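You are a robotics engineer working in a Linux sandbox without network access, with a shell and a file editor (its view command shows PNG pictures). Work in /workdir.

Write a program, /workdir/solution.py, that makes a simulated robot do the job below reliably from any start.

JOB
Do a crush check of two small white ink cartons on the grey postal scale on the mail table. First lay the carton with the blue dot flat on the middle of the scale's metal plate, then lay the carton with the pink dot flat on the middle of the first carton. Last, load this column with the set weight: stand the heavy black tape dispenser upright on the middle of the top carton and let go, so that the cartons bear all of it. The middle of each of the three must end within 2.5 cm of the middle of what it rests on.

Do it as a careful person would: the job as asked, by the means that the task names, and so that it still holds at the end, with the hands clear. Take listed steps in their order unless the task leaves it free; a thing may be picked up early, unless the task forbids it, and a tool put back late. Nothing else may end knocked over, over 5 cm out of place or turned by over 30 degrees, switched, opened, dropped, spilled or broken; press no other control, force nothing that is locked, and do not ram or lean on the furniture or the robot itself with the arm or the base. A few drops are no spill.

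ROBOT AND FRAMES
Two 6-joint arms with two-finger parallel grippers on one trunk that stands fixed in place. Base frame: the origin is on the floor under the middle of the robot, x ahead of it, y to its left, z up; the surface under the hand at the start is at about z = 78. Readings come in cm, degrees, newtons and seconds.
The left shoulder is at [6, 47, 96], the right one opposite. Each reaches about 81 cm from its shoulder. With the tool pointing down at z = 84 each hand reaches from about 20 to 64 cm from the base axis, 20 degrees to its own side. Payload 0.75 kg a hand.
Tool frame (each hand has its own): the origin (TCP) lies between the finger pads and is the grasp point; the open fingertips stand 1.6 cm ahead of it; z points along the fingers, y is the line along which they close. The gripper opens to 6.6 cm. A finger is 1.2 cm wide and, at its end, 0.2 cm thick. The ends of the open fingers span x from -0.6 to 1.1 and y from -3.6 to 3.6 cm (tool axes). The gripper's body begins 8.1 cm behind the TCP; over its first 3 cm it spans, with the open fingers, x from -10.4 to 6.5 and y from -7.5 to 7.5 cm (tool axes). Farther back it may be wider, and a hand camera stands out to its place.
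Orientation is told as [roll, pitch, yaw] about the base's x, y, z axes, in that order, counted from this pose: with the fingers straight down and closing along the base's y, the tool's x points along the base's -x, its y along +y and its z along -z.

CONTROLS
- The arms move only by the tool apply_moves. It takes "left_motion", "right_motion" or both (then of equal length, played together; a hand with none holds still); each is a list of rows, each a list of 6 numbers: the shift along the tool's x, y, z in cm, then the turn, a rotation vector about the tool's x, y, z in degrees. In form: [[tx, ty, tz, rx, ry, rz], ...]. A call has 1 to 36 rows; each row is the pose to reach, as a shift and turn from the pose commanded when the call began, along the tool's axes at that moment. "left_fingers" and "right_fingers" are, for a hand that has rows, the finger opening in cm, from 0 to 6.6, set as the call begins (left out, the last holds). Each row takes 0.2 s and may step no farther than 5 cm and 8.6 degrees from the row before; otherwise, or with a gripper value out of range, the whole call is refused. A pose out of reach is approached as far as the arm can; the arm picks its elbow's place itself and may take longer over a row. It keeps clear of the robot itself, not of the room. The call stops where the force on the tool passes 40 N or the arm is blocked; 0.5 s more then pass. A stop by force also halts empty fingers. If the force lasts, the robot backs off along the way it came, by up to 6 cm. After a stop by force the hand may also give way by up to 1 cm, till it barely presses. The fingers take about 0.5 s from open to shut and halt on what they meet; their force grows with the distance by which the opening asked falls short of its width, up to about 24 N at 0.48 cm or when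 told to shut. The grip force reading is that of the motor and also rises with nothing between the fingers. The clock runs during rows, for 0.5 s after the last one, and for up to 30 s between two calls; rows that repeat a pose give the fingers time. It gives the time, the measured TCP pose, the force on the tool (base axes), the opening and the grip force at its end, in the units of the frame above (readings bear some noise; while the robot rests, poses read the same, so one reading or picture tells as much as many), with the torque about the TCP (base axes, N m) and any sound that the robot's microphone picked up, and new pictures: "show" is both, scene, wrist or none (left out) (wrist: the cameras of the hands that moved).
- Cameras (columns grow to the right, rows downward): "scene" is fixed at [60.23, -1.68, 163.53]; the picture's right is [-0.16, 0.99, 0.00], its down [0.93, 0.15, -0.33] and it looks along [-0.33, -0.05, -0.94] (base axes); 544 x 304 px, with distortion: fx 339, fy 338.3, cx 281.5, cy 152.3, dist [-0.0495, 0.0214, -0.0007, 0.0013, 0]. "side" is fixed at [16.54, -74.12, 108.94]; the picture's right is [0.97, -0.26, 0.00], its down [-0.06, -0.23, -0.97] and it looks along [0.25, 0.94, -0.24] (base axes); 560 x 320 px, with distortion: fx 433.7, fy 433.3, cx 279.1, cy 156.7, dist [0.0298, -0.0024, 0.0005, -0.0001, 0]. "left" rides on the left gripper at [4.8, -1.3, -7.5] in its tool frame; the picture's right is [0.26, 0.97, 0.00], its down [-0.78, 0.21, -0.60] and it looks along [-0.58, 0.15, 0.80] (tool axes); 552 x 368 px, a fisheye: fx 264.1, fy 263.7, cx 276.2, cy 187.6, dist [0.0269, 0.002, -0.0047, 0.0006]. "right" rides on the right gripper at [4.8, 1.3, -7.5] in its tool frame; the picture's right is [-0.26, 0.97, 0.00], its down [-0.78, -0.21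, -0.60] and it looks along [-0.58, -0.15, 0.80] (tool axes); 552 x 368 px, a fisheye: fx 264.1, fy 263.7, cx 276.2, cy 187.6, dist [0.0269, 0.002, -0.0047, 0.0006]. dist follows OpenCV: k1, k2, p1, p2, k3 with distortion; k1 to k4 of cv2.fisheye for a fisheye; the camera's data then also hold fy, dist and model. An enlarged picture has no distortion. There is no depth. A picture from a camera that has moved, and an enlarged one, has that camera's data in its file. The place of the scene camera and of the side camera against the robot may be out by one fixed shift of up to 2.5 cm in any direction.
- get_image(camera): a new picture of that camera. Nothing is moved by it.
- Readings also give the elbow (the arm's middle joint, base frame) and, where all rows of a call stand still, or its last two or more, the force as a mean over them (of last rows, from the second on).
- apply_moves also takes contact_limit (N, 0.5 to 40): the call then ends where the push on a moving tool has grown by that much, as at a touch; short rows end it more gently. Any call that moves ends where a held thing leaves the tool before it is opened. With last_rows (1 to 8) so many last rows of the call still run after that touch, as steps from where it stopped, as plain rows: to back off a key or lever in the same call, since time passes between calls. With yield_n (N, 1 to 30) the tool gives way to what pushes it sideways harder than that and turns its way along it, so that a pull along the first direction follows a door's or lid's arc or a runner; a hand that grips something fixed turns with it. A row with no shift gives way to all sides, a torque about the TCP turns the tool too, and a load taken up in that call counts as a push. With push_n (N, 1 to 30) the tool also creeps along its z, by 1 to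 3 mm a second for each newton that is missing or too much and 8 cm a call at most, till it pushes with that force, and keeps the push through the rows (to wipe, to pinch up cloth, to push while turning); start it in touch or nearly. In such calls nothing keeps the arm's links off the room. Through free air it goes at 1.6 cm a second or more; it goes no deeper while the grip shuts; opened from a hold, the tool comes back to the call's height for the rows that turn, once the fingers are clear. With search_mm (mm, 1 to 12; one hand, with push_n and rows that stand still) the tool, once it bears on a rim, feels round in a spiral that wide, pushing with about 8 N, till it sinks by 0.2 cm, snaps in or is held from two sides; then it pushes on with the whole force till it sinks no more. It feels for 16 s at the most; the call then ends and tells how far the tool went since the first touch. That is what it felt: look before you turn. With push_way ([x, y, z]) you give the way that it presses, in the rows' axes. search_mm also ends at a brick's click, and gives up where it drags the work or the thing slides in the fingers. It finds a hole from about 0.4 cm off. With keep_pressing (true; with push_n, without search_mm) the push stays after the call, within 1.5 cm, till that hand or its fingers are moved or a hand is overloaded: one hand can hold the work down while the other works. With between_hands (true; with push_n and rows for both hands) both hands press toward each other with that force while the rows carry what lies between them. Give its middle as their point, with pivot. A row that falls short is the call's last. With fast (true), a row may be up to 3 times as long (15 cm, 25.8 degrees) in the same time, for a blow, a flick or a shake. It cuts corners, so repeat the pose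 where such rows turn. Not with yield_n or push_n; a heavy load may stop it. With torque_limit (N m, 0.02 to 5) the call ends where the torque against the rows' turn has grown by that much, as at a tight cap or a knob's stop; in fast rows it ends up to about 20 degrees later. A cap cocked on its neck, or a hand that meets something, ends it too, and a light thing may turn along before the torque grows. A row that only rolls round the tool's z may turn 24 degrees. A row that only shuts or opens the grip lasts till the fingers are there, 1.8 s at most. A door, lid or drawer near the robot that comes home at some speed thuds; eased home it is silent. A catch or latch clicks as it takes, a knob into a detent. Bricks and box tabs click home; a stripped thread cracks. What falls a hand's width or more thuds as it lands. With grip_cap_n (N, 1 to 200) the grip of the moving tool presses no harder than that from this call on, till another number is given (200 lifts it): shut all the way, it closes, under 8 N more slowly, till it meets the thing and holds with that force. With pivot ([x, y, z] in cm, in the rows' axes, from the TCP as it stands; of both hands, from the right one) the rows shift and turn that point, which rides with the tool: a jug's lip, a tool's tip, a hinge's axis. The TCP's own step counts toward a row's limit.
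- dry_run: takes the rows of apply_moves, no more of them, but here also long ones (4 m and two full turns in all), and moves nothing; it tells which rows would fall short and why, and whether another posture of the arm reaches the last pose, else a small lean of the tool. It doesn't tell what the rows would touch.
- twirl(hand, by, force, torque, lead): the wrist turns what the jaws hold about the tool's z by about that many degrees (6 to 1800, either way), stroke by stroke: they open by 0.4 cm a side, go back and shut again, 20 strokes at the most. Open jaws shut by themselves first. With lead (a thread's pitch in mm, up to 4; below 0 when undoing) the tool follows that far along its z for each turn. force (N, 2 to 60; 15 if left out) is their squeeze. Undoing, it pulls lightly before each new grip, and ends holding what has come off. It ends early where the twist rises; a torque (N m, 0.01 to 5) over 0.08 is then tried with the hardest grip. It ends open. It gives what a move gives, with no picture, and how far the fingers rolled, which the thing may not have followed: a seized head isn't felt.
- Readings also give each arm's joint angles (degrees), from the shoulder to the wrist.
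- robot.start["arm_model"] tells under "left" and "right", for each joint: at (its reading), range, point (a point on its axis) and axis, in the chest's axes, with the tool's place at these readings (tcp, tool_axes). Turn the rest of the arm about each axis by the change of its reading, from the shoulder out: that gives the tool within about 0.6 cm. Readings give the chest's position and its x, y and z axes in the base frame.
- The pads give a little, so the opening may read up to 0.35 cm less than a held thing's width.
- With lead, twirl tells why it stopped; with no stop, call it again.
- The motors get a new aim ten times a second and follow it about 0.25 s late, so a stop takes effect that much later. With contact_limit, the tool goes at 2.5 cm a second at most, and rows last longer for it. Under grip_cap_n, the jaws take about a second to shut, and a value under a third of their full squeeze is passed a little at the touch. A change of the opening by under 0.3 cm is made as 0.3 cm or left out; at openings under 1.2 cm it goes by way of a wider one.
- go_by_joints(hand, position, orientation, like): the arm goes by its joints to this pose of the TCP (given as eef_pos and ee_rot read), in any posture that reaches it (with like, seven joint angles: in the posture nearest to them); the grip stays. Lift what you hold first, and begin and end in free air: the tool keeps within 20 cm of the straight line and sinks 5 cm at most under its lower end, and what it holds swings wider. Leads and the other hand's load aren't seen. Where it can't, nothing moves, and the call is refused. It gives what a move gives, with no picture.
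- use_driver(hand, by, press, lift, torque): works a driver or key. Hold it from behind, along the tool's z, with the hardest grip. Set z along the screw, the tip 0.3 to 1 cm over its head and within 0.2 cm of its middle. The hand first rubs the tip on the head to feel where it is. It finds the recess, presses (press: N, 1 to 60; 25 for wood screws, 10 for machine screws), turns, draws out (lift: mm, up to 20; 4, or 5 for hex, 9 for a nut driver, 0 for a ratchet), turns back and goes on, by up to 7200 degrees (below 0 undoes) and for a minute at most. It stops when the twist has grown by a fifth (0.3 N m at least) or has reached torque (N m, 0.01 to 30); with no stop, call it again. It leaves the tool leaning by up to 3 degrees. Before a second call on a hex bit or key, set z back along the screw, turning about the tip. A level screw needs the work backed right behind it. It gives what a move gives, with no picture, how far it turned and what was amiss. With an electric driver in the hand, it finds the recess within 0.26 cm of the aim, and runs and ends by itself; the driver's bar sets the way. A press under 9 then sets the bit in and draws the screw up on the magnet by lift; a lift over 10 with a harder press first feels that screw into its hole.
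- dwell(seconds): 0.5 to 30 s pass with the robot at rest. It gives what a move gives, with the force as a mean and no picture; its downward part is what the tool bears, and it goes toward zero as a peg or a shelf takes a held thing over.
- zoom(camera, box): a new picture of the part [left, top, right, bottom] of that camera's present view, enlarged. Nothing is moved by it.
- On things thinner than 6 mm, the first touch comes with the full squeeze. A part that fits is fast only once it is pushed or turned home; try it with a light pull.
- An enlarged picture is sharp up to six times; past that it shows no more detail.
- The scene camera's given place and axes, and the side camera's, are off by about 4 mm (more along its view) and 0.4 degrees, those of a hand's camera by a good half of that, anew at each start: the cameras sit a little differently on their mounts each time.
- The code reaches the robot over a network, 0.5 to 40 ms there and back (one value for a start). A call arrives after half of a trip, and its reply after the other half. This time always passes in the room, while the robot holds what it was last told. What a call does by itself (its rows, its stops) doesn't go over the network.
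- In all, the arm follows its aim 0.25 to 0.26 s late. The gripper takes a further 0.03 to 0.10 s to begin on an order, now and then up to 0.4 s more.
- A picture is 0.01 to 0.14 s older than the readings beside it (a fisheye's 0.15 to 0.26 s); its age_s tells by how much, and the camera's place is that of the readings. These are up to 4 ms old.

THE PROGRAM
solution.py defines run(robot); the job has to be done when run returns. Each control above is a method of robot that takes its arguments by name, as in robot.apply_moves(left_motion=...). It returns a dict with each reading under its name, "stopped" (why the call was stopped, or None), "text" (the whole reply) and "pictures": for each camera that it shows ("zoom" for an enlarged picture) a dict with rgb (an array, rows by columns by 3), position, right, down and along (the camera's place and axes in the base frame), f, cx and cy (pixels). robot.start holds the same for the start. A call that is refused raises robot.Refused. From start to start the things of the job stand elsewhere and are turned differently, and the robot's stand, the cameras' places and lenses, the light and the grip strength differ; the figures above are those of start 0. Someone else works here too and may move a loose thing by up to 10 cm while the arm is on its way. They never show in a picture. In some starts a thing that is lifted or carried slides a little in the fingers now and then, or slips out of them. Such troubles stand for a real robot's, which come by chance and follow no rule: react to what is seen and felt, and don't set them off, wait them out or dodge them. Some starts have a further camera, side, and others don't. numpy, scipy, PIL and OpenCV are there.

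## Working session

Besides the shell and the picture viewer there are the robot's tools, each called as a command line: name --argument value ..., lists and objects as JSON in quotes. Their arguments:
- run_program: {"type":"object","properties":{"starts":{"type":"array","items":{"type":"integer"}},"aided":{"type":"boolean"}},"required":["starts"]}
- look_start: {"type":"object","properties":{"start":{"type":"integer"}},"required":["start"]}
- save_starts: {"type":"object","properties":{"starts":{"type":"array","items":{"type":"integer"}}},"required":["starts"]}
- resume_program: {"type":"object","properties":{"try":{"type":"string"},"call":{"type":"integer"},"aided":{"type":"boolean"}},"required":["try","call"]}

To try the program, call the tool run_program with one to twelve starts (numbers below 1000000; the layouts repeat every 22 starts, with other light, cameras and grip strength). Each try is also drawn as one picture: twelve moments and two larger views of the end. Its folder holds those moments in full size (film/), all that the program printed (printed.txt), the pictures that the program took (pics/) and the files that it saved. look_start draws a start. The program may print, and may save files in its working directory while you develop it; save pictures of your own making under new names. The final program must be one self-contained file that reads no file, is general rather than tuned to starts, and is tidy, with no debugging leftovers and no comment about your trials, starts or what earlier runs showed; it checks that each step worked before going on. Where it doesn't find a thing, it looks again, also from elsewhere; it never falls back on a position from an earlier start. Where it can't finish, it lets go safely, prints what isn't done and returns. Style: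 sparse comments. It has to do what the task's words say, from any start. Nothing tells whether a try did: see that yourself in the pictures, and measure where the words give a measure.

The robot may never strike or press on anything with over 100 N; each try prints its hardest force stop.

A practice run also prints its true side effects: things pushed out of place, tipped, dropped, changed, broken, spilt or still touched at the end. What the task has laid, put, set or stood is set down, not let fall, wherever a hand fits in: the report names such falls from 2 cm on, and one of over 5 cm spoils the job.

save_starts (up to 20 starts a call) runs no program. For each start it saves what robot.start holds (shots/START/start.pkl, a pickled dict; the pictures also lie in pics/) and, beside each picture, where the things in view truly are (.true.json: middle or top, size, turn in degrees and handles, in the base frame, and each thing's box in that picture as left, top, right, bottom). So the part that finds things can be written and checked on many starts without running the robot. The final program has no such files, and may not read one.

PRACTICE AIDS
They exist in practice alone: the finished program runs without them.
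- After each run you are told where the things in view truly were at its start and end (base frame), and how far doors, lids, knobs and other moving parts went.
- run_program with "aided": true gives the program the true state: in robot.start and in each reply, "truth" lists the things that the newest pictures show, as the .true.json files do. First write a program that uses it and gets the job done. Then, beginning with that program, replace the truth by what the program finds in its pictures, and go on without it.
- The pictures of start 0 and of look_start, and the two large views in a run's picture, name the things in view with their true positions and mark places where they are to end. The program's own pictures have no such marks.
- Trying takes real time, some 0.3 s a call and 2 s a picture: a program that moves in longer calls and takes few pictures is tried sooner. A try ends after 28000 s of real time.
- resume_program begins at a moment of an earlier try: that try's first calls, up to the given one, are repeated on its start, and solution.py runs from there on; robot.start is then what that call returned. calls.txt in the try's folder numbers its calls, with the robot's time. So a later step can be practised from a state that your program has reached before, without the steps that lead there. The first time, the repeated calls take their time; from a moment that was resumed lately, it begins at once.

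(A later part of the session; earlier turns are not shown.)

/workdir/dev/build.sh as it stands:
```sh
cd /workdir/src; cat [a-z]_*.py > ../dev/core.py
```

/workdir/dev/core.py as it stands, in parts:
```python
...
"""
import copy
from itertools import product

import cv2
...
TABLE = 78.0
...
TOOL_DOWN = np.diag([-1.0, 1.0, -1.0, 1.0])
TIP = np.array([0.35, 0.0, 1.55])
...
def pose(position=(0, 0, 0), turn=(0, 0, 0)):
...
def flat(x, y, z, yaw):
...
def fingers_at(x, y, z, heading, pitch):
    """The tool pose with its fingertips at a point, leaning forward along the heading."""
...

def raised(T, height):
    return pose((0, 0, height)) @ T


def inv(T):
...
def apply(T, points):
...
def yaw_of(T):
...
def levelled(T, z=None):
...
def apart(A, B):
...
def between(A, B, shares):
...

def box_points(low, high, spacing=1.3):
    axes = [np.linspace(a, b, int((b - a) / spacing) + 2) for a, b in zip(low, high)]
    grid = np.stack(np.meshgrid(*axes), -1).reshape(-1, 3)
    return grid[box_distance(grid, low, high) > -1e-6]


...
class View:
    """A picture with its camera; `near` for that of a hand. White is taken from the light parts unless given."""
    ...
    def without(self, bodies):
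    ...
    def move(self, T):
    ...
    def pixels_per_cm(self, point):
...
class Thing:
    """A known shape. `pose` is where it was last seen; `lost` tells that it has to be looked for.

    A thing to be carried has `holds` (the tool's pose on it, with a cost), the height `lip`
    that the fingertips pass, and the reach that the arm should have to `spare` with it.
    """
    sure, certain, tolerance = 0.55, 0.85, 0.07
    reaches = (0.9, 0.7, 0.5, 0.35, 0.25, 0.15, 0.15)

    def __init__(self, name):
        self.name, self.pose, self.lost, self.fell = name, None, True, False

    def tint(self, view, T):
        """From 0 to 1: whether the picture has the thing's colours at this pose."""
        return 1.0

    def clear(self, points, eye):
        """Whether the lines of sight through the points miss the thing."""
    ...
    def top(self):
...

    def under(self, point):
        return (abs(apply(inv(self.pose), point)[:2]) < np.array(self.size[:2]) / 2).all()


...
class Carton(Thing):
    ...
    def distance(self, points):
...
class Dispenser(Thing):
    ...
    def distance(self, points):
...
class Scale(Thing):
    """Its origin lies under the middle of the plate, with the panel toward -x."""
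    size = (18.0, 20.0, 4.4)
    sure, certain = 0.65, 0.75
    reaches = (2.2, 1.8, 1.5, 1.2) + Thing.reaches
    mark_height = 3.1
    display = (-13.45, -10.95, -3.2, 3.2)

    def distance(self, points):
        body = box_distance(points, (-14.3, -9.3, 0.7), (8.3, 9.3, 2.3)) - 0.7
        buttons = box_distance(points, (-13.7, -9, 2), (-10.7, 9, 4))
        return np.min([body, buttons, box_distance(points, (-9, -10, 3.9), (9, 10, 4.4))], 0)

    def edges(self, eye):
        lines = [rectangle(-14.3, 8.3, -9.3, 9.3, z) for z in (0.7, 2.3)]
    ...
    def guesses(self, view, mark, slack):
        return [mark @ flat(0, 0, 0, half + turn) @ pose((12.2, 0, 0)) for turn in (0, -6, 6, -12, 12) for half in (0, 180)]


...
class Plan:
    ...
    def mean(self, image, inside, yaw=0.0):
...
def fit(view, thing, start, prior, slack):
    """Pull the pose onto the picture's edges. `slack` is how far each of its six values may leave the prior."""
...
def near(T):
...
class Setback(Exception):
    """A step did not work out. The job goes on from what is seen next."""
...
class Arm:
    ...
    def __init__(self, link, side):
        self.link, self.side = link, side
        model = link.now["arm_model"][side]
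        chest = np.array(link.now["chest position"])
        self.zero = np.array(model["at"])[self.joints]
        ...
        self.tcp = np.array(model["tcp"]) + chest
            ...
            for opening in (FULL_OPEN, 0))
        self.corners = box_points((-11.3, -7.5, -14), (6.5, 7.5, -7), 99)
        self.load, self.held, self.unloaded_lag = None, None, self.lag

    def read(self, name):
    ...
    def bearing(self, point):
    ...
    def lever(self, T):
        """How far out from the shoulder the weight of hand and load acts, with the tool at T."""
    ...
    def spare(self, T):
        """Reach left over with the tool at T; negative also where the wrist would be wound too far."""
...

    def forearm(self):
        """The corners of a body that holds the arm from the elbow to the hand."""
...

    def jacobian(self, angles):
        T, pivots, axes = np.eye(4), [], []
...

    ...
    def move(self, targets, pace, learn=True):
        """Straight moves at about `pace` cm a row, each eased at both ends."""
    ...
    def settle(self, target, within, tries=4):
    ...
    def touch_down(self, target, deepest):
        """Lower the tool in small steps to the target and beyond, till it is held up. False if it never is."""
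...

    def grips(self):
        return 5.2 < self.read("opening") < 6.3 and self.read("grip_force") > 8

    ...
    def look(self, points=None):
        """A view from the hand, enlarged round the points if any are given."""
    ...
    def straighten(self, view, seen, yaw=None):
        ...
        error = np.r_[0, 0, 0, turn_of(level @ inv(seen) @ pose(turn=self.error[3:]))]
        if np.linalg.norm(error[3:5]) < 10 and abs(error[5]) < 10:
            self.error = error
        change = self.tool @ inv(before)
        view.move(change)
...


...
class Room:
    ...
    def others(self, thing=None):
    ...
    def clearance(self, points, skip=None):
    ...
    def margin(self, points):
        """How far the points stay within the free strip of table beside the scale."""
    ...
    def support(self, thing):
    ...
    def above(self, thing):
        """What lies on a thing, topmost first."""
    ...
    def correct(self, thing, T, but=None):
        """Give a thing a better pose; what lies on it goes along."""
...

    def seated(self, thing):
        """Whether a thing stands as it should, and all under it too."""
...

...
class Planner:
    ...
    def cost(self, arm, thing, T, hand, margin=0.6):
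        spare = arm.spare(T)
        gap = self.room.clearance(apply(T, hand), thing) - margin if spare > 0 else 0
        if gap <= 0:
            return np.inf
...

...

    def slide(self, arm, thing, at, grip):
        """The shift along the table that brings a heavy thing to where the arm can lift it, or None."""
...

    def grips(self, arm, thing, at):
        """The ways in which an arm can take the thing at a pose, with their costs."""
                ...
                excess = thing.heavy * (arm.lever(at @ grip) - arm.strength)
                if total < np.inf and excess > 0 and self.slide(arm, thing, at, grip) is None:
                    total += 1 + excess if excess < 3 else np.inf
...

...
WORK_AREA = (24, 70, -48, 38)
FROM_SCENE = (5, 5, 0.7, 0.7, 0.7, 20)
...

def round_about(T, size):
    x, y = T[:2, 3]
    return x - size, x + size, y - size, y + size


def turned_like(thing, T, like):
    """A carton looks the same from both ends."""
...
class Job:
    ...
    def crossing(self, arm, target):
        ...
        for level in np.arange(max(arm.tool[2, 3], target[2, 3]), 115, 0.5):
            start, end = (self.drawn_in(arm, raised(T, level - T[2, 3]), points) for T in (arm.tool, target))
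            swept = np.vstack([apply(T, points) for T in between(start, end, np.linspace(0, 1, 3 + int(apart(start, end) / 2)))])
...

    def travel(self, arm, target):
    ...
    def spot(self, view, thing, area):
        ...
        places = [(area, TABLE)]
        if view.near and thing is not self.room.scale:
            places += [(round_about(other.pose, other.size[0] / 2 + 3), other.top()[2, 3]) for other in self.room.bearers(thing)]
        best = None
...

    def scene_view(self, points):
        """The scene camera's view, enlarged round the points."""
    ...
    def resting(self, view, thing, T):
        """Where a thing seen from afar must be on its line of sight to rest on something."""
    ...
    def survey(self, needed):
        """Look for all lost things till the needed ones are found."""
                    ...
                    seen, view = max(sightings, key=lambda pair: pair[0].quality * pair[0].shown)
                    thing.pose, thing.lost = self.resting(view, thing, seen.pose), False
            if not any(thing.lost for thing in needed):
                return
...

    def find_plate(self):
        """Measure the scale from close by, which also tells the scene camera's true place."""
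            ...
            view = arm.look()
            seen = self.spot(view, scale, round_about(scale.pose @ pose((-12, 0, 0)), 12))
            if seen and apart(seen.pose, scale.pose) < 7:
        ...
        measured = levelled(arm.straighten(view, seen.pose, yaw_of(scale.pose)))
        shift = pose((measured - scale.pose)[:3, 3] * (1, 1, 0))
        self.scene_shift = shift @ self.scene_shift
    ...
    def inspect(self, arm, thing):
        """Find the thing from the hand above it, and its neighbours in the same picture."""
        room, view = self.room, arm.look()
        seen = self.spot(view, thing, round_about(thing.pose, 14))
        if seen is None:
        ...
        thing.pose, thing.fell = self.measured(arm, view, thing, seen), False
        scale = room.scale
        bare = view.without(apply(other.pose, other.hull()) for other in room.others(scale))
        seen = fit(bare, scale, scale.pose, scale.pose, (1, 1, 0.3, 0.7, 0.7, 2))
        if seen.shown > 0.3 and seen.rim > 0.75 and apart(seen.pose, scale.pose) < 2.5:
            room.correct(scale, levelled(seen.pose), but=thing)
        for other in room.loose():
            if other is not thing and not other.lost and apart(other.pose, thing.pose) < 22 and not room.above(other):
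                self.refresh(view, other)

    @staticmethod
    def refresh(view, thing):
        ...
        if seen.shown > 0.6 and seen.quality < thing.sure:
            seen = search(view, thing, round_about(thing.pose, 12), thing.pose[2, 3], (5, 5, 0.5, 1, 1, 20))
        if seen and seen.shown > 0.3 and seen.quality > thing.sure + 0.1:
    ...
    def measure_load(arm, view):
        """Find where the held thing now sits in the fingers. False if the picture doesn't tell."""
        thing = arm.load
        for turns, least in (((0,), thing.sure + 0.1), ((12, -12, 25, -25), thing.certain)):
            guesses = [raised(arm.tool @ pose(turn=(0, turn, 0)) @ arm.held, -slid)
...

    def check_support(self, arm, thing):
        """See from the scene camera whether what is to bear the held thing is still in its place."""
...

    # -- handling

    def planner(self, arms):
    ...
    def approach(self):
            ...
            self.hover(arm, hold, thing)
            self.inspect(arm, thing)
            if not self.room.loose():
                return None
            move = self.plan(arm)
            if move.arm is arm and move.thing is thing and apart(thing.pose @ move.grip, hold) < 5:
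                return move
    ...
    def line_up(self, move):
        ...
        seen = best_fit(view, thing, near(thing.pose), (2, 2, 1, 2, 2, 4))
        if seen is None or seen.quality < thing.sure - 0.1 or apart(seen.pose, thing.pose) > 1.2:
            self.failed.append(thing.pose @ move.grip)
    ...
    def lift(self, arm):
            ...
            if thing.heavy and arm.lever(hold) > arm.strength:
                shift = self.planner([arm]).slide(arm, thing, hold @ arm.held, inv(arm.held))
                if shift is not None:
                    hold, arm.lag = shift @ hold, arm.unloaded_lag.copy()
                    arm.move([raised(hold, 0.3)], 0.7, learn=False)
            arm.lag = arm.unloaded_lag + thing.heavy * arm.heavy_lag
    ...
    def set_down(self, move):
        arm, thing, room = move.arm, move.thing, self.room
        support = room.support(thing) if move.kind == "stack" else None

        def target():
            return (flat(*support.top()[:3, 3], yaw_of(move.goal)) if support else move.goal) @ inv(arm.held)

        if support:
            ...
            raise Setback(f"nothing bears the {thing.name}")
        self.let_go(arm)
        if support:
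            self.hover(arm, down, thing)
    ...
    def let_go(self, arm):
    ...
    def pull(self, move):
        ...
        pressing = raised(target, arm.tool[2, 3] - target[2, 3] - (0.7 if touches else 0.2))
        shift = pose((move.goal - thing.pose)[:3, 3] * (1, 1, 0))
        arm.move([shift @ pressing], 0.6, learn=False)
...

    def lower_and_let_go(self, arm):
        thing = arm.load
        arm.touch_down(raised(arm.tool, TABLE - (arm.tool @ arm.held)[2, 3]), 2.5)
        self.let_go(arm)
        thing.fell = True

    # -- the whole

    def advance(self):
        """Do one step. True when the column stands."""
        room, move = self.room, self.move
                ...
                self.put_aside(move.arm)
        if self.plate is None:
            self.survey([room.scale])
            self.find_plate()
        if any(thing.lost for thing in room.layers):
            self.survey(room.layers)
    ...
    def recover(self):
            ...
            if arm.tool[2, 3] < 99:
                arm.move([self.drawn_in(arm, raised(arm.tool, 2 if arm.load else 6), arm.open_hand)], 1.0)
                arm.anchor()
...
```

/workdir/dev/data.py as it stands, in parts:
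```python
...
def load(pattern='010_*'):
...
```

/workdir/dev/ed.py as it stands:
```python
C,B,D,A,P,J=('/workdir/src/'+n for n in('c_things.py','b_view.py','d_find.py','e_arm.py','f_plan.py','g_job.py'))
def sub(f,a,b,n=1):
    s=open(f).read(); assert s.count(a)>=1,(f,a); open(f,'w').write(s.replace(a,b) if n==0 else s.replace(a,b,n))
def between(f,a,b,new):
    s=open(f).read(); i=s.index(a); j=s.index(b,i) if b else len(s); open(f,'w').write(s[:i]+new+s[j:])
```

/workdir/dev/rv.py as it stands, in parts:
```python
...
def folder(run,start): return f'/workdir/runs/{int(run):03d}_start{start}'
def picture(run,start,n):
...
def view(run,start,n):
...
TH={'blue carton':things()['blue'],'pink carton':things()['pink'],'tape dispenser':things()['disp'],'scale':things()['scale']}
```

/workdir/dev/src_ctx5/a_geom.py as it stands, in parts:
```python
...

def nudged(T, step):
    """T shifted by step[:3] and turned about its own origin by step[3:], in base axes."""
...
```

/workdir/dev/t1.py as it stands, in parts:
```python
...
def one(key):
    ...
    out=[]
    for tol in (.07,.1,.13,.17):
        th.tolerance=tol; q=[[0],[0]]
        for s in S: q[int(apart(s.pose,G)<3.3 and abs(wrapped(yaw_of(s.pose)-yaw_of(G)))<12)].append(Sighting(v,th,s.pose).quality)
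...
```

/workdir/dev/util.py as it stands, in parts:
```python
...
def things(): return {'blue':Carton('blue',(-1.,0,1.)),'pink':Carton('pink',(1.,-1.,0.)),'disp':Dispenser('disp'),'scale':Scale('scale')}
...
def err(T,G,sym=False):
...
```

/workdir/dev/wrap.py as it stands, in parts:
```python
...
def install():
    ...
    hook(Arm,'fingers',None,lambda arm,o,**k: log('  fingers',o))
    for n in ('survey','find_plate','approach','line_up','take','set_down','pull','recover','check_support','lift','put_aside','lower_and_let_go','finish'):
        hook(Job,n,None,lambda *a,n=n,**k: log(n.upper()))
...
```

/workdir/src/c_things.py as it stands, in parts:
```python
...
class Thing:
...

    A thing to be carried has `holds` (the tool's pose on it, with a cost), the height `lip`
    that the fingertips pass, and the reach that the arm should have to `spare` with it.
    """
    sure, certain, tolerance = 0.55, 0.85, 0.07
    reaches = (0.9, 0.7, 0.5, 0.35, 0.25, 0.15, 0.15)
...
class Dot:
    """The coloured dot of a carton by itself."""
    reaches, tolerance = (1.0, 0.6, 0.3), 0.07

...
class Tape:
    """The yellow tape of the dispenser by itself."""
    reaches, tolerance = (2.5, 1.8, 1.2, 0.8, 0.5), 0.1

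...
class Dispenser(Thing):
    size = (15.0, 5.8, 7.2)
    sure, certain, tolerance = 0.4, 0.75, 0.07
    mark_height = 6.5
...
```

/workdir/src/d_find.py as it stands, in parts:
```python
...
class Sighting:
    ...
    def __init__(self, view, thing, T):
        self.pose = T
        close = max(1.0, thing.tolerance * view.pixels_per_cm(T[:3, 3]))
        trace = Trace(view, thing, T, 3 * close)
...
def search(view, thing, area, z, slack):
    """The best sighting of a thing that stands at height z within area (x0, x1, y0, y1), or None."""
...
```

```bash
cd /workdir/dev; cat > e1.py <<'E'
from ed import *
sub(D,'close = max(1.0, thing.tolerance * view.pixels_per_cm(T[:3, 3]))','close = max(thing.blur, 0.07 * view.pixels_per_cm(T[:3, 3]))')
sub(C,'sure, certain, tolerance = 0.55, 0.85, 0.07','sure, certain, blur = 0.55, 0.85, 1.0')
sub(C,'sure, certain, tolerance = 0.4, 0.75, 0.07','sure, certain, blur = 0.5, 0.78, 2.0')
sub(C,'reaches, tolerance = (1.0, 0.6, 0.3), 0.07','reaches, blur = (1.0, 0.6, 0.3), 1.0')
sub(C,'reaches, tolerance = (2.5, 1.8, 1.2, 0.8, 0.5), 0.1','reaches, blur = (2.5, 1.8, 1.2, 0.8, 0.5), 1.0')
sub(C,'''    A thing to be carried has''','''    Its edges may be out by `blur` pixels. A sighting counts from the quality `sure` on.
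    A thing to be carried has''')
E
python3 e1.py; sh build.sh; sed -i 's/for tol in (.07,.1,.13,.17)/for tol in (1,1.5,2,2.5)/; s/th.tolerance=tol/th.blur=tol/' t1.py; cat >> t1.py <<'E'
F=np.array([view(*k)[0].fisheye for k in keys])
for m in (F,~F): print('true',np.percentile(R[m,2,0],(0,3,10,25,50)),'wrong',np.percentile(R[m,2,1],(50,90,97,100)))
E
export OMP_NUM_THREADS=1 OPENBLAS_NUM_THREADS=1; python3 t1.py; cat t_sc.py t_load.py
```

```text
true [0.36 0.44 0.59 0.74 0.83] wrong [0.3  0.38 0.43 0.47] margin [0.11 0.21 0.27 0.53]
true [0.48 0.58 0.76 0.83 0.89] wrong [0.35 0.47 0.51 0.55] margin [0.13 0.27 0.35 0.53]
true [0.63 0.69 0.82 0.87 0.94] wrong [0.42 0.54 0.59 0.62] margin [0.18 0.26 0.32 0.49]
true [0.67 0.77 0.85 0.89 0.96] wrong [0.47 0.59 0.62 0.79] margin [0.15 0.22 0.31 0.47]
true [0.63 0.67 0.78 0.86 0.94] wrong [0.46 0.56 0.6  0.62]
true [0.81 0.82 0.84 0.88 0.94] wrong [0.39 0.48 0.53 0.56]
from data import *
D=load()
for s in sorted({d['start'] for d in D}):
    out=f'{s:2d}'
    for k,th in things().items():
        rs=[(search(d['view'],th,WORK_AREA,78,(5,5,.7,.7,.7,20)),d) for d in D if d['start']==s and d['kind']=='scene']
        rs=[(r,d) for r,d in rs if r and r.shown>.5]
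        if not rs: out+=f' | {k} None'; continue
        r,d=max(rs,key=lambda p:p[0].quality*p[0].shown)
        e=err(r.pose,d['truth'][k],k in('blue','pink')); out+=f' | {k[0]} {e[0]:5.1f}{e[1]:5.1f}{e[2]:5.1f}{e[5]:4.0f} q{r.mark:.2f} {r.rim:.2f} {r.tint:.1f}'
    print(out)
from rv import *
from multiprocessing import Pool
class Stub: pass
def one(a):
    run,start,n=a
    v,r=view(run,start,n); th=TH[r['load']]; t=r['truth'].get({'t':'tape dispenser','b':'cyan ink box','p':'magenta ink box'}[r['load'][0]])
    prev=[k for k,q in records(run,start).items() if k<n and q['side']==r['side'] and q['load'] is None and picture(run,start,k).get('model')=='fisheye'][-1]
    v.rgb=View(picture(run,start,n),True,View(picture(run,start,prev)).white).rgb
    arm=Stub(); arm.load,arm.tool,arm.held=th,r['tool'],pinched(r['held']); h=arm.held
    ok=Job.measure_load(arm,v); s=Sighting(v,th,arm.tool@arm.held); f=fit(v,th,arm.tool@arm.held,arm.tool@arm.held,(1,1,1,3,3,2))
    T=inv(h); d=arm.held@inv(h)
    return f"{run}.{start}#{n} {r['load'][0]} p{np.degrees(np.arccos(-T[2,2])):.0f} h{yaw_of(T@TOOL_DOWN):.0f} true{t['tilt'] if t and t['_n']==n else '?'} {ok} m{f.mark:.2f} r{f.rim:.2f} t{f.tint:.1f} turn{turn_of(d)[1]:+.0f} move{((arm.tool@arm.held)-(arm.tool@h))[:3,3].round(1)}"
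if __name__=='__main__':
    jobs=[]
    for f in sorted(g for a in sys.argv[1:] for g in glob.glob(f'/workdir/runs/{int(a):03d}*/views.pkl')):
        run,start=re.search(r'(\d+)_start(\d+)',f).groups()
        rs=[(int(run),int(start),n) for n,r in records(run,start).items() if r['load']=='tape dispenser']
        jobs+=rs[:7]
    with Pool(2) as p: print('\n'.join(p.map(one,jobs)))
```

```bash
cd /workdir/dev; sed -i 's/sure, certain, blur = 0.5, 0.78, 2.0/sure, certain, blur = 0.56, 0.8, 2.0/' ../src/c_things.py; sh build.sh; export OMP_NUM_THREADS=1 OPENBLAS_NUM_THREADS=1; cat > t_sc2.py <<'E'
from data import *
from multiprocessing import Pool
D=load(); th=things()['disp']
def one(s):
    rs=[(search(d['view'],th,WORK_AREA,78,FROM_SCENE),d) for d in D if d['start']==s and d['kind']=='scene']
    rs=[(r,d) for r,d in rs if r and r.shown>.5]
    if not rs: return f'{s} None'
    r,d=max(rs,key=lambda p:p[0].quality*p[0].shown); e=err(r.pose,d['truth']['disp'])
    return f'{s}: {np.hypot(*e[:2]):.1f} {e[5]:.0f} q{r.quality:.2f}'
with Pool(2) as p: print(' | '.join(p.map(one,sorted({d['start'] for d in D}))))
E
python3 t_sc2.py; python3 t_load.py 19 23 24 | awk '{print}' | cut -c1-100 | grep -v "True m[01].[89]. r[01].[789]\|True m1.00 r[01].[789]"
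```

```text
19.4#124 t p12 h180 true1 True m1.00 r0.68 t1.0 turn-1 move[-0.   0.1  0.1]
19.4#146 t p12 h180 true0 True m0.99 r0.69 t1.0 turn-2 move[-0.  -0.1  0.2]
19.4#155 t p13 h180 true1 False m1.00 r0.64 t1.0 turn-0 move[0. 0. 0.]
23.2#148 t p35 h0 true0 True m1.00 r1.00 t1.0 turn+2 move[-0.3  0.2 -3.5]
23.2#166 t p35 h0 true1 True m0.97 r0.68 t1.0 turn+0 move[ 0. -0. -0.]
23.2#187 t p35 h0 true0 True m1.00 r0.67 t1.0 turn-1 move[-0.  0. -0.]
23.2#193 t p34 h0 true0 True m0.98 r1.00 t1.0 turn-0 move[-0.1  0.  -0.5]
23.4#154 t p12 h0 true2 False m1.00 r0.60 t1.0 turn-0 move[0. 0. 0.]
24.0#122 t p35 h0 true0 False m0.74 r0.68 t1.0 turn+0 move[0. 0. 0.]
24.0#128 t p36 h0 true2 False m0.74 r0.85 t1.0 turn+0 move[0. 0. 0.]
24.3#124 t p34 h0 true2 True m1.00 r0.53 t1.0 turn-0 move[-0.  0.  0.]
24.5#139 t p28 h180 true1 False m0.17 r0.55 t1.0 turn+0 move[0. 0. 0.]
24.8#161 t p34 h0 true3 False m1.00 r0.59 t1.0 turn+0 move[0. 0. 0.]multiprocessing.pool.RemoteTraceback: 
"""
Traceback (most recent call last):
  File "/workdir/dev/t_sc2.py", line 5, in one
    rs=[(search(d['view'],th,WORK_AREA,78,FROM_SCENE),d) for d in D if d['start']==s and d['kind']=='scene']
         ~~~~~~^^^^^^^^^^^^^^^^^^^^^^^^^^^^^^^^^^^^^^
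  File "/workdir/dev/core.py", line 621, in search
    plan = Plan(view, z + thing.mark_height, area)
  File "/workdir/dev/core.py", line 494, in __init__
    self.rgb, self.seen = view.colours(pixels), view.shows(pixels)
                                                ~~~~~~~~~~^^^^^^^^
  File "/workdir/dev/core.py", line 169, in shows
    past = self.past_fingers[at] > 0
           ^^^^^^^^^^^^^^^^^
AttributeError: 'View' object has no attribute 'past_fingers'. Did you mean: 'hide_fingers'?
"""

The above exception was the direct cause of the following exception:

Traceback (most recent call last):
  File "/workdir/dev/t_sc2.py", line 10, in <module>
    with Pool(2) as p: print(' | '.join(p.map(one,sorted({d['start'] for d in D}))))
                                        ~~~~~^^^^^^^^^^^^^^^^^^^^^^^^^^^^^^^^^^^^^
AttributeError: 'View' object has no attribute 'past_fingers'
```

```bash
cd /workdir/dev; export OMP_NUM_THREADS=1 OPENBLAS_NUM_THREADS=1; python3 - <<'E'
from ed import *
sub(J,'(((0,), thing.sure + 0.1), ((12, -12, 25, -25), thing.certain))','(((0,), 0.5), ((12, -12, 25, -25), 0.75))')
sub('/workdir/dev/t_sc2.py',"D=load(); ","D=load()\nfor d in D: v=d['view']; v.past_fingers,v.to_tool,v.opening=np.ones_like(v.open),np.eye(4),0.\n")
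E
sh build.sh; python3 t_sc2.py; python3 t_load.py 19 23 24 | cut -c1-100 | grep -v "True m[01].[89]. r[01].[6789]\|True m1.00 r[01].[6789]"
```

```text
2: 2.2 3 q0.71 | 4: 2.3 2 q0.81 | 6: 1.3 2 q0.91 | 11: 1.3 -1 q0.66 | 12: 2.8 0 q0.83 | 17: 1.6 2 q0.85 | 19: 1.3 1 q0.82 | 31: 2.3 1 q0.91 | 34: 1.6 2 q0.91 | 37: 2.0 2 q0.79
23.2#148 t p35 h0 true0 True m1.00 r1.00 t1.0 turn+2 move[-0.3  0.2 -3.5]
23.2#193 t p34 h0 true0 True m0.98 r1.00 t1.0 turn-0 move[-0.1  0.  -0.5]
24.0#122 t p35 h0 true0 True m0.75 r0.67 t1.0 turn+1 move[ 0.1 -0.1  0.2]
24.0#128 t p36 h0 true2 True m0.75 r0.84 t1.0 turn+1 move[-0.1  0.  -0.1]
24.3#124 t p34 h0 true2 True m1.00 r0.53 t1.0 turn-0 move[-0.  0.  0.]
24.5#139 t p28 h180 true1 False m0.17 r0.55 t1.0 turn+0 move[0. 0. 0.]
24.8#161 t p34 h0 true3 True m1.00 r0.59 t1.0 turn+0 move[-0.  0. -0.]
```

```bash
cd /workdir/dev; export OMP_NUM_THREADS=1 OPENBLAS_NUM_THREADS=1; cat > t1.py <<'E'
from rv import *
print(sorted({tuple(np.round(json.load(open(f))['position']).astype(int).tolist()) for f in glob.glob('/workdir/shots/*/pics/*scene.json')}))
for start in (0,3,5,6,7,8):
    L=open(folder(24,start)+'/log.txt').read().split('\n'); cnt=0
    for i,l in enumerate(L):
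        if l.startswith('PRINT stack'): what=l.split()[2]
        if l.startswith('plan stack'): goal=[float(x) for x in re.search(r'to \(([-\d.]+),([-\d.]+),([-\d.]+)',l).groups()]
        if l=='CHECK_SUPPORT' and cnt<4:
            n=int(re.search(r'#(\d+)',L[i+1]).group(1)); v=View(picture(24,start,n)); cnt+=1
            th=TH[{'blue':'scale','pink':'blue carton','tape':'pink carton'}[what]]; z={'blue':78,'pink':82.4,'tape':84.8}[what]
            s=search(v,th,round_about(flat(goal[0]-12*(what=='blue'),goal[1],0,0),14),z,FROM_SCENE)
            print(start,n,what,s and f'{s.pose[:3,3]} m{s.mark:.2f} r{s.rim:.2f} t{s.tint:.1f} s{s.shown:.2f}')
E
python3 t1.py
```

```text
[(9, -8, 162), (12, 1, 162), (16, 24, 169), (25, 23, 164), (32, 16, 166), (38, 8, 166), (40, -22, 166), (40, 5, 166), (41, 18, 171), (43, -7, 169), (44, -4, 169), (44, 12, 169), (45, 15, 165), (46, 21, 164), (46, 25, 200), (49, -1, 166), (50, -12, 168), (52, 7, 166), (52, 9, 171), (54, 8, 166), (55, 8, 166), (55, 11, 165), (56, 9, 162), (56, 13, 162), (56, 19, 162), (57, -3, 163), (57, 4, 167), (60, -2, 164), (60, 4, 161), (61, -3, 165), (61, -1, 164), (62, -7, 164), (62, 15, 164), (63, -14, 160), (63, 23, 197), (65, -6, 162), (65, 18, 166), (66, 2, 162), (69, 19, 194), (77, 9, 199)]
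0 48 blue [51.62 12.06 78.71] m1.00 r0.94 t1.0 s1.00
0 75 pink [51.82 12.24 83.13] m1.00 r1.00 t1.0 s1.00
0 125 tape [52.09 11.93 85.53] m1.00 r1.00 t1.0 s1.00
3 23 blue [56.43 18.75 79.01] m0.74 r0.97 t1.0 s1.00
3 69 pink [56.79 19.48 82.97] m1.00 r1.00 t1.0 s1.00
3 121 tape [56.78 19.67 85.4 ] m1.00 r1.00 t1.0 s1.00
5 30 blue [50.23 10.39 78.76] m0.84 r0.87 t1.0 s0.91
5 37 blue [50.23 10.39 78.75] m0.86 r0.90 t1.0 s0.91
5 89 pink [49.93 11.27 82.92] m1.00 r1.00 t1.0 s1.00
6 46 blue [42.73 15.43 77.86] m0.37 r0.44 t1.0 s0.94
6 73 pink [51.66 14.18 82.05] m1.00 r0.88 t1.0 s1.00
6 115 pink [51.69 14.19 82.02] m1.00 r0.81 t1.0 s1.00
6 145 pink [51.64 14.17 82.09] m0.67 r0.77 t1.0 s1.00
7 40 blue [33.98  7.83 78.02] m0.38 r0.44 t1.0 s0.59
7 66 pink [51.01 17.48 82.84] m1.00 r0.96 t1.0 s1.00
7 99 pink [51.05 17.49 82.76] m1.00 r0.87 t1.0 s1.00
7 133 pink [51.07 17.5  82.74] m0.94 r0.81 t1.0 s1.00
8 49 blue [47.35 -8.01 78.6 ] m0.38 r0.58 t1.0 s1.00
8 97 pink [52.44 11.63 83.17] m1.00 r1.00 t1.0 s1.00
8 158 tape [53.54 12.36 85.7 ] m1.00 r0.97 t1.0 s1.00
```

```bash
cd /workdir/dev; cat > e1.py <<'E'
from ed import *
G='/workdir/src/a_geom.py'
sub(G,'''def raised(T, height):''','''def pitch_of(tool):
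    return np.degrees(np.arcsin(-tool[2, 0]))


def leaning(tool, pitch):
    return fingers_at(*apply(tool, TIP), yaw_of(tool @ TOOL_DOWN), pitch)


def raised(T, height):''')
# things
sub(C,'''    def under(self, point):''','''    def surroundings(self, size):
        """The area round its mark."""
        return round_about(self.pose @ pose((self.mark_at, 0, 0)), size)

    def under(self, point):''')
sub(C,'''    reaches = (0.9, 0.7, 0.5, 0.35, 0.25, 0.15, 0.15)
''','''    reaches = (0.9, 0.7, 0.5, 0.35, 0.25, 0.15, 0.15)
    mark_at = 0.0
''')
sub(C,'''    mark_height = 3.1
''','''    mark_at, mark_height = -12.2, 3.1
''')
sub(C,'pose((12.2, 0, 0))','pose((-self.mark_at, 0, 0))')
sub(J,'''def round_about(T, size):
    x, y = T[:2, 3]
    return x - size, x + size, y - size, y + size


''','')
sub(G,'''def box_points(''','''def round_about(T, size):
    x, y = T[:2, 3]
    return x - size, x + size, y - size, y + size


def box_points(''')
sub(J,'round_about(scale.pose @ pose((-12, 0, 0)), 12)','scale.surroundings(12)')
sub(J,'round_about(thing.pose, 14)','thing.surroundings(14)')
sub(J,'round_about(thing.pose, 12)','thing.surroundings(12)')
sub(J,'round_about(other.pose, other.size[0] / 2 + 3)','round_about(other.pose, other.size[0] / 2 + 3)')
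# arm
sub(A,'''        self.corners = box_points((-11.3, -7.5, -14), (6.5, 7.5, -7), 99)
''','')
between(A,'    def forearm(self):','    def jacobian','''    def holding(self, T):
        """The tool's pose that has the load at T, as nearly as the hand may lean."""
        tool = T @ inv(self.held)
        return leaning(tool, np.clip(pitch_of(tool), 0, 40))

    @property
    def upright(self):
        """The tool's pose here, with any load level."""
        return self.holding(levelled(self.tool @ self.held)) if self.load else self.tool

''')
sub(A,'''        if np.linalg.norm(error[3:5]) < 10 and abs(error[5]) < 10:
            self.error = error
''','''        if np.linalg.norm(error[3:5]) < 11:
            self.error = np.r_[error[:5], error[5].clip(-8, 8)]
''')
# planner
sub(P,'''        spare = arm.spare(T)
        gap = self.room.clearance(apply(T, hand), thing) - margin if spare > 0 else 0
''','''        gap = self.room.clearance(apply(T, hand), thing) - margin if arm.spare(T) > 0.4 * thing.spare else 0
''')
between(P,'    def slide(self','    def grips(','''    def slides(self, arm, thing, at, grip):
        """Shifts along the table that bring a heavy thing to where the arm can lift it, each with its clearance."""
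        room, T = self.room, at @ grip
        hull = apply(at, thing.hull(2.5))
        least = min(1.5, room.distance(hull, thing).min() - 0.1)
        for turn in (0, -15, 15, -30, 30, -45, 45) if at[2, 3] < TABLE + 1.5 else ():
            length = (arm.lever(T) - arm.strength + 1) / np.cos(np.radians(turn))
            way = flat(0, 0, 0, arm.bearing(T[:3, 3]) + turn)[:3, 0]
            shifts = [pose(-s * way) for s in np.linspace(0, length, 5)[1:]]
            end = apply(shifts[-1], hull)
            if end[:, 0].mean() < room.front + 3 or room.margin(end) < min(1.5, room.margin(hull)):
                continue
            gap = min(room.distance(apply(shift, hull), thing).min() for shift in shifts)
            if gap > least and all(self.cost(arm, thing, shift @ T, arm.open_hand, 0.3) < np.inf for shift in shifts):
                yield min(gap, 3.5), shifts[-1]

''')
sub(P,'self.slide(arm, thing, at, grip) is None','not any(self.slides(arm, thing, at, grip))')
# job
sub(J,'''                shift = self.planner([arm]).slide(arm, thing, hold @ arm.held, inv(arm.held))
                if shift is not None:
                    hold, arm.lag = shift @ hold, arm.unloaded_lag.copy()
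''','''                slides = list(self.planner([arm]).slides(arm, thing, hold @ arm.held, inv(arm.held)))
                if slides:
                    hold, arm.lag = max(slides, key=lambda slide: slide[0])[1] @ hold, arm.unloaded_lag.copy()
''')
sub(J,'for T in (arm.tool, target))','for T in (arm.upright, target))')
sub(J,'''seen.quality < thing.sure - 0.1 or''','''seen.quality < thing.sure or''')
between(J,'    def check_support(','    # -- handling','''    def check_support(self, support):
        """See from the scene camera whether what is to bear the held thing has been moved."""
        x0, x1, y0, y1 = area = support.surroundings(14)
        z = support.pose[2, 3]
        view = self.scene_view(np.vstack([box_points((x0, y0, z), (x1, y1, z + 3), 99), apply(support.pose, 1.6 * support.hull())]))
        seen = search(view, support, area, z, FROM_SCENE)
        if seen and seen.quality > support.sure and apart(self.resting(view, support, seen.pose), support.pose) > 1.8:
            support.lost = self.room.scale.lost = True
            raise Setback(f"the {support.name} has been moved")

''')
sub(J,'''                    thing.pose, thing.lost = self.resting(view, thing, seen.pose), False
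''','''                    self.room.found(thing, self.resting(view, thing, seen.pose))
''')
sub(P,'''    def seated(self, thing):''','''    def found(self, thing, T):
        if thing is self.scale and thing.pose is not None:
            self.correct(thing, T)
        thing.pose, thing.lost = T, False

    def seated(self, thing):''')
sub(J,'''        if self.plate is None:
            self.survey([room.scale])
            self.find_plate()
''','''        if room.scale.lost or self.plate is None:
            self.plate = None
            self.survey([room.scale])
            self.find_plate()
''')
sub(J,'''        scale = room.scale
        bare = view.without(apply(other.pose, other.hull()) for other in room.others(scale))
        seen = fit(bare, scale, scale.pose, scale.pose, (1, 1, 0.3, 0.7, 0.7, 2))
        if seen.shown > 0.3 and seen.rim > 0.75 and apart(seen.pose, scale.pose) < 2.5:
            room.correct(scale, levelled(seen.pose), but=thing)
''','''        scale = room.scale
        bare = view.without(apply(other.pose, other.hull()) for other in room.others(scale))
        plate = max((fit(bare, scale, guess, guess, (1, 1, 0.3, 0.7, 0.7, 2)) for guess in near(scale.pose)[:3]),
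                    key=lambda plate: round(plate.rim, 1))
        over = thing in room.above(scale)
        if plate.shown > (0.15 if over else 0.3) and plate.rim > 0.75 and apart(plate.pose, scale.pose) < 2.5:
            room.correct(scale, levelled(plate.pose), but=thing)
        elif over and plate.shown > 0.15 and plate.rim < 0.5:
            scale.lost = True
''')
sub(J,'''            return (flat(*support.top()[:3, 3], yaw_of(move.goal)) if support else move.goal) @ inv(arm.held)
''','''            return flat(*support.top()[:3, 3], yaw_of(move.goal)) if support else move.goal
''')
between(J,'        def target():','        self.let_go(arm)\n        if support:','''        goal = move.goal
        if support:
            room.correct(room.scale, self.plate, but=thing)
            goal = flat(*support.top()[:3, 3], yaw_of(goal))
            self.travel(arm, pose((-11, -11 * np.sign(arm.shoulder[1]), 1.8)) @ arm.holding(goal))
            self.check_support(support)
        self.travel(arm, raised(arm.holding(goal), 1.8))
        clear = 1.2 if self.measure_load(arm, arm.look()) else thing.lip - 0.6
        down = arm.holding(goal)
        clear += goal[2, 3] - apply(down @ arm.held, thing.hull())[:, 2].min()
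        arm.move([raised(down, max(clear, arm.tool[2, 3] - down[2, 3])), raised(down, clear)], 0.7)
        arm.settle(raised(down, clear), (0.3, 0.3, 9), 3)
        if not arm.touch_down(down, 2.0):
            move.tries += 2
            if support:
                support.lost = True
            raise Setback(f"nothing bears the {thing.name}")
''')
sub(J,'''        support = room.support(thing) if move.kind == "stack" else None

''','''        support = room.support(thing) if move.kind == "stack" else None
''')
between(J,'    def lower_and_let_go(','    # -- the whole','''    def lower_and_let_go(self, arm):
        thing, down = arm.load, arm.holding(levelled(arm.tool @ arm.held, TABLE))
        for _ in range(8):
            with suppress(Setback):
                arm.touch_down(down, 2.5)
                break
        self.let_go(arm)
        thing.fell = True

''')
sub(J,'raised(arm.tool, 2 if arm.load else 6)','raised(arm.upright, 2 if arm.load else 6)')
sub(G,'import copy\n','import copy\nfrom contextlib import suppress\n')
sub('/workdir/dev/wrap.py',"'check_support',","'check_support',")
E
python3 e1.py; sh build.sh; python3 - <<'E'
from core import *
for p in (-10,0,20,35): T=fingers_at(1,2,3,40,p); print(pitch_of(T), np.allclose(leaning(T,p),T))
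E
cat t_plan.py | head -40
```

```text
-10.0 True
-0.0 True
19.999999999999996 True
35.0 True
from util import *
import time
class R: 
    start=pickle.load(open('/workdir/shots/0/start.pkl','rb'))
def desc(m):
    T=m.grip; tip=apply(T,TIP); pitch=np.degrees(np.arccos(-T[2,2]))
    return f"{m.thing.name[0]}:{m.kind[:3]} {m.arm.side[0]} x{tip[0]:.1f} z{tip[2]:.1f} p{pitch:.0f}{'R' if m.thing.name[0]=='t' and abs(yaw_of(T@TOOL_DOWN))>90 else ''} c{m.cost:.1f}"+(f" L{m.arm.lever(m.thing.pose@T):.0f}>{m.arm.lever(m.goal@T):.0f} d{REACH-m.arm.spare(m.thing.pose@T):.0f}>{REACH-m.arm.spare(m.goal@T):.0f}" if m.thing.heavy else '')+(f" ->({m.goal[0,3]:.0f},{m.goal[1,3]:.0f},{yaw_of(m.goal):.0f})" if m.kind!='stack' else '')
def solve(G):
    link=Link(R); arms=[Arm(link,'left'),Arm(link,'right')]; room=Room()
    for th,k in zip(room.things,('scale','blue','pink','disp')): th.pose=G[k]; th.lost=False
    room.bound(); P=Planner(room,arms,arms[0],[]); out=[]
    for _ in range(12):
        if not room.loose(): return True,out
        m=P.next_move()
        if m is None: return False,out+[room.loose()[0].name+' STUCK']
        out.append(desc(m)); m.thing.pose=m.goal
    return False,out+['LOOP']
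if __name__=='__main__':
  for s in range(22):
    t=time.time(); ok,out=solve(truth(s)); print(s,' | '.join(out),f'{time.time()-t:.1f}s')
```

```bash
cd /workdir/dev; cat > e1.py <<'E'
from ed import *
sub(J,'''        if view.near and thing is not self.room.scale:
''','''        if thing is not self.room.scale:
''')
sub(J,'''            scale.lost = True

''' if 0 else '''plate.rim < 0.5:
            scale.lost = True
''','''plate.rim < 0.5:
            scale.lost = thing.lost = True
''')
sub(J,'''            self.inspect(arm, thing)

    def let_go''','''            self.inspect(arm, thing)
            self.scene_shift = level_shift(room.scale.pose, self.plate) @ self.scene_shift
            self.plate = room.scale.pose

    def let_go''')
sub(J,'shift = pose((measured - scale.pose)[:3, 3] * (1, 1, 0))','shift = level_shift(measured, scale.pose)')
sub(J,'shift = pose((move.goal - thing.pose)[:3, 3] * (1, 1, 0))','shift = level_shift(move.goal, thing.pose)')
sub('/workdir/src/a_geom.py','''def nudged(T, step):''','''def level_shift(A, B):
    """The shift that brings B under or over A."""
    return pose((A - B)[:3, 3] * (1, 1, 0))


def nudged(T, step):''')
E
python3 e1.py; sh build.sh; export OMP_NUM_THREADS=1 OPENBLAS_NUM_THREADS=1; python3 t_plan.py | sed 's/ z0.[67]//g; s/x0.0 //g'
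```

```text
0 b:rel r p10 c4.1 ->(34,-16,105) | b:sta l x1.0 p35 c1.1 | p:sta l p20 c0.0 | t:rel r x0.4 p12 c4.0 L37>51 d35>51 ->(34,-4,-30) | t:sta l x0.4 p35 c1.7 L54>51 d49>46 3.7s
1 b:rel r p20 c1.5 ->(36,-7,-30) | b:sta l p20 c0.0 | p:sta l x-2.0 p28 c1.0 | t:rel r x0.4 p12 c3.2 L39>54 d38>54 ->(34,-1,-30) | t:sta l x0.4 p35 c0.5 L50>48 d46>44 3.3s
2 b:sta l x-1.0 p28 c0.9 | p:pul r x-2.7 z2.4 p45 c8.3 ->(54,-1,0) | p:rel r x-2.0 p35 c3.0 ->(42,-1,0) | p:sta l p20 c0.0 | t:rel r x0.4 p12 c3.2 L41>54 d40>54 ->(34,-1,-30) | t:sta l x0.4 p35 c0.5 L50>48 d46>44 3.0s
3 b:sta l p20 c0.0 | p:pul l x5.5 z2.4 p45 c4.1 ->(49,-1,0) | p:sta l p35 c1.1 | t:rel r x0.4 p35 c5.4 L52>55 d48>52 ->(38,0,0) | t:sta l x0.4 p35 c1.9 L54>52 d51>48 3.2s
4 b:sta l p20 c0.0 | p:sta l x-1.0 p35 c1.2 | t:rel r x0.4 p35 c5.7 L57>56 d53>53 ->(34,4,0) | t:sta l x0.4 p12 c0.0 L50>50 d49>50 1.3s
5 b:sta l x-2.0 p20 c0.5 | p:rel r x-1.0 p28 c3.2 ->(36,-6,-15) | p:sta l p20 c0.0 | t:rel r x0.4 p12 c3.9 L45>51 d44>51 ->(34,-4,-30) | t:sta l x0.4 p35 c1.7 L54>51 d49>46 3.1s
6 b:rel r x-2.0 p20 c2.8 ->(34,-10,-30) | b:sta l p28 c0.2 | p:rel r x-2.0 z1.0 p20 c3.4 ->(36,-6,-15) | p:sta l p20 c0.0 | t:rel r x0.4 p12 c3.9 L38>51 d37>51 ->(34,-4,-30) | t:sta l x0.4 p35 c1.7 L54>51 d49>46 3.9s
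7 b:sta l x-2.0 p28 c1.9 | p:sta l p35 c1.1 | t:rel r x0.4 p12 c3.0 L47>54 d46>54 ->(34,-1,-30) | t:sta l x0.4 p35 c0.5 L50>48 d46>44 2.3s
8 b:rel r p20 c1.5 ->(36,-6,-15) | b:sta l p20 c0.0 | p:rel r x-1.0 p20 c3.2 ->(36,-6,-15) | p:sta l p20 c0.0 | t:rel r x0.4 p12 c3.8 L45>51 d44>51 ->(34,-4,-30) | t:sta l x0.4 p35 c1.7 L54>51 d49>46 3.9s
9 b:sta l x-2.0 z1.0 p28 c2.3 | p:rel r p28 c2.2 ->(42,0,0) | p:sta l p20 c0.0 | t:rel r x0.4 p12 c3.0 L47>54 d46>54 ->(34,-1,-30) | t:sta l x0.4 p35 c0.5 L50>48 d46>44 3.1s
10 b:sta l p28 c0.3 | p:pul l x5.5 z2.4 p45 c3.7 ->(48,-1,0) | p:sta l x-1.0 p28 c0.9 | t:rel r x0.4 p35 c4.6 L54>54 d49>53 ->(34,0,-15) | t:sta l x0.4 p35 c0.5 L50>48 d46>44 2.8s
11 b:rel r p20 c1.4 ->(36,-4,0) | b:sta l p20 c0.0 | p:pul l x5.5 z2.4 p45 c3.1 ->(44,1,0) | p:sta l x-1.0 p20 c1.0 | t:rel r x0.4 p12 c3.3 L38>54 d37>54 ->(34,-1,-30) | t:sta l x0.4 p35 c0.5 L50>48 d46>44 3.9s
12 b:sta l p20 c0.0 | p:sta l x-2.0 z1.0 p35 c2.8 | t:rel r x0.4 p12 c3.1 L50>54 d49>54 ->(34,-1,-30) | t:sta l x0.4 p35 c0.5 L50>48 d46>44 3.0s
13 b:sta l p20 c0.0 | p:pul l x5.5 z2.4 p45 c3.9 ->(54,4,0) | p:sta l p28 c0.6 | t:rel r x0.4 p35 c4.1 L53>56 d50>53 ->(34,4,0) | t:sta l x0.4 p12 c0.0 L50>50 d49>50 1.9s
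14 b:sta l x-2.0 z1.0 p28 c2.7 | t:rel r x0.4 p12 c7.3 L49>52 d48>52 ->(34,-2,-30) | t:rel r x0.4 p12R c7.5 L52>51 d53>50 ->(34,-2,-60) | t:rel r x0.4 p12R c6.8 L51>51 d50>50 ->(34,-2,-60) | t:rel r x0.4 p12R c6.8 L51>51 d50>50 ->(34,-2,-60) | t:rel r x0.4 p12R c6.8 L51>51 d50>50 ->(34,-2,-60) | t:rel r x0.4 p12R c6.8 L51>51 d50>50 ->(34,-2,-60) | t:rel r x0.4 p12R c6.8 L51>51 d50>50 ->(34,-2,-60) | t:rel r x0.4 p12R c6.8 L51>51 d50>50 ->(34,-2,-60) | t:rel r x0.4 p12R c6.8 L51>51 d50>50 ->(34,-2,-60) | t:rel r x0.4 p12R c6.8 L51>51 d50>50 ->(34,-2,-60) | t:rel r x0.4 p12R c6.8 L51>51 d50>50 ->(34,-2,-60) | LOOP 33.9s
15 b:rel r x-1.0 p28 c2.0 ->(36,-6,-15) | b:sta l p20 c0.0 | p:rel r p20 c1.6 ->(36,-6,-15) | p:sta l p20 c0.0 | t:rel r x0.4 p12 c3.9 L41>51 d40>51 ->(34,-4,-30) | t:sta l x0.4 p35 c1.7 L54>51 d49>46 3.7s
16 b:rel r p20 c1.5 ->(36,-6,-15) | b:sta l p20 c0.0 | p:rel r x-1.0 p28 c2.3 ->(36,-6,-15) | p:sta l p20 c0.0 | t:rel r x0.4 p12 c4.1 L36>51 d34>51 ->(34,-4,-30) | t:sta l x0.4 p35 c1.7 L54>51 d49>46 3.5s
17 b:rel r p20 c1.5 ->(36,-6,-15) | b:sta l p20 c0.0 | p:rel r x-2.0 p28 c2.6 ->(36,-6,-15) | p:sta l p20 c0.0 | t:rel r x0.4 p12 c4.0 L34>51 d32>51 ->(34,-4,-30) | t:sta l x0.4 p35 c1.7 L54>51 d49>46 3.4s
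18 b:sta l p20 c0.0 | p:rel r x-1.0 p28 c2.1 ->(42,-1,0) | p:sta l p20 c0.0 | t:rel r x0.4 p12 c3.1 L40>54 d39>54 ->(34,-1,-30) | t:sta l x0.4 p35 c0.5 L50>48 d46>44 2.6s
19 b:rel r p20 c1.5 ->(36,-6,-15) | b:sta l p20 c0.0 | p:rel r p28 c2.2 ->(36,-6,-15) | p:sta l p20 c0.0 | t:rel r x0.4 p12 c4.1 L35>51 d33>51 ->(34,-4,-30) | t:sta l x0.4 p35 c1.7 L54>51 d49>46 3.4s
20 b:sta l p28 c0.7 | p:rel r p20 c2.4 ->(36,-6,-15) | p:sta l p20 c0.0 | t:rel r x0.4 p12 c3.8 L40>51 d39>51 ->(34,-4,-30) | t:sta l x0.4 p35 c1.7 L54>51 d49>46 2.8s
21 b:sta l p20 c0.0 | t:rel r x0.4 p35 c7.4 L49>51 d45>49 ->(34,-1,0) | t:rel r x0.4 p35 c7.3 L51>51 d49>49 ->(34,-1,0) | t:rel r x0.4 p35 c7.3 L51>51 d49>49 ->(34,-1,0) | t:rel r x0.4 p35 c7.3 L51>51 d49>49 ->(34,-1,0) | t:rel r x0.4 p35 c7.3 L51>51 d49>49 ->(34,-1,0) | t:rel r x0.4 p35 c7.3 L51>51 d49>49 ->(34,-1,0) | t:rel r x0.4 p35 c7.3 L51>51 d49>49 ->(34,-1,0) | t:rel r x0.4 p35 c7.3 L51>51 d49>49 ->(34,-1,0) | t:rel r x0.4 p35 c7.3 L51>51 d49>49 ->(34,-1,0) | t:rel r x0.4 p35 c7.3 L51>51 d49>49 ->(34,-1,0) | t:rel r x0.4 p35 c7.3 L51>51 d49>49 ->(34,-1,0) | LOOP 31.3s
```

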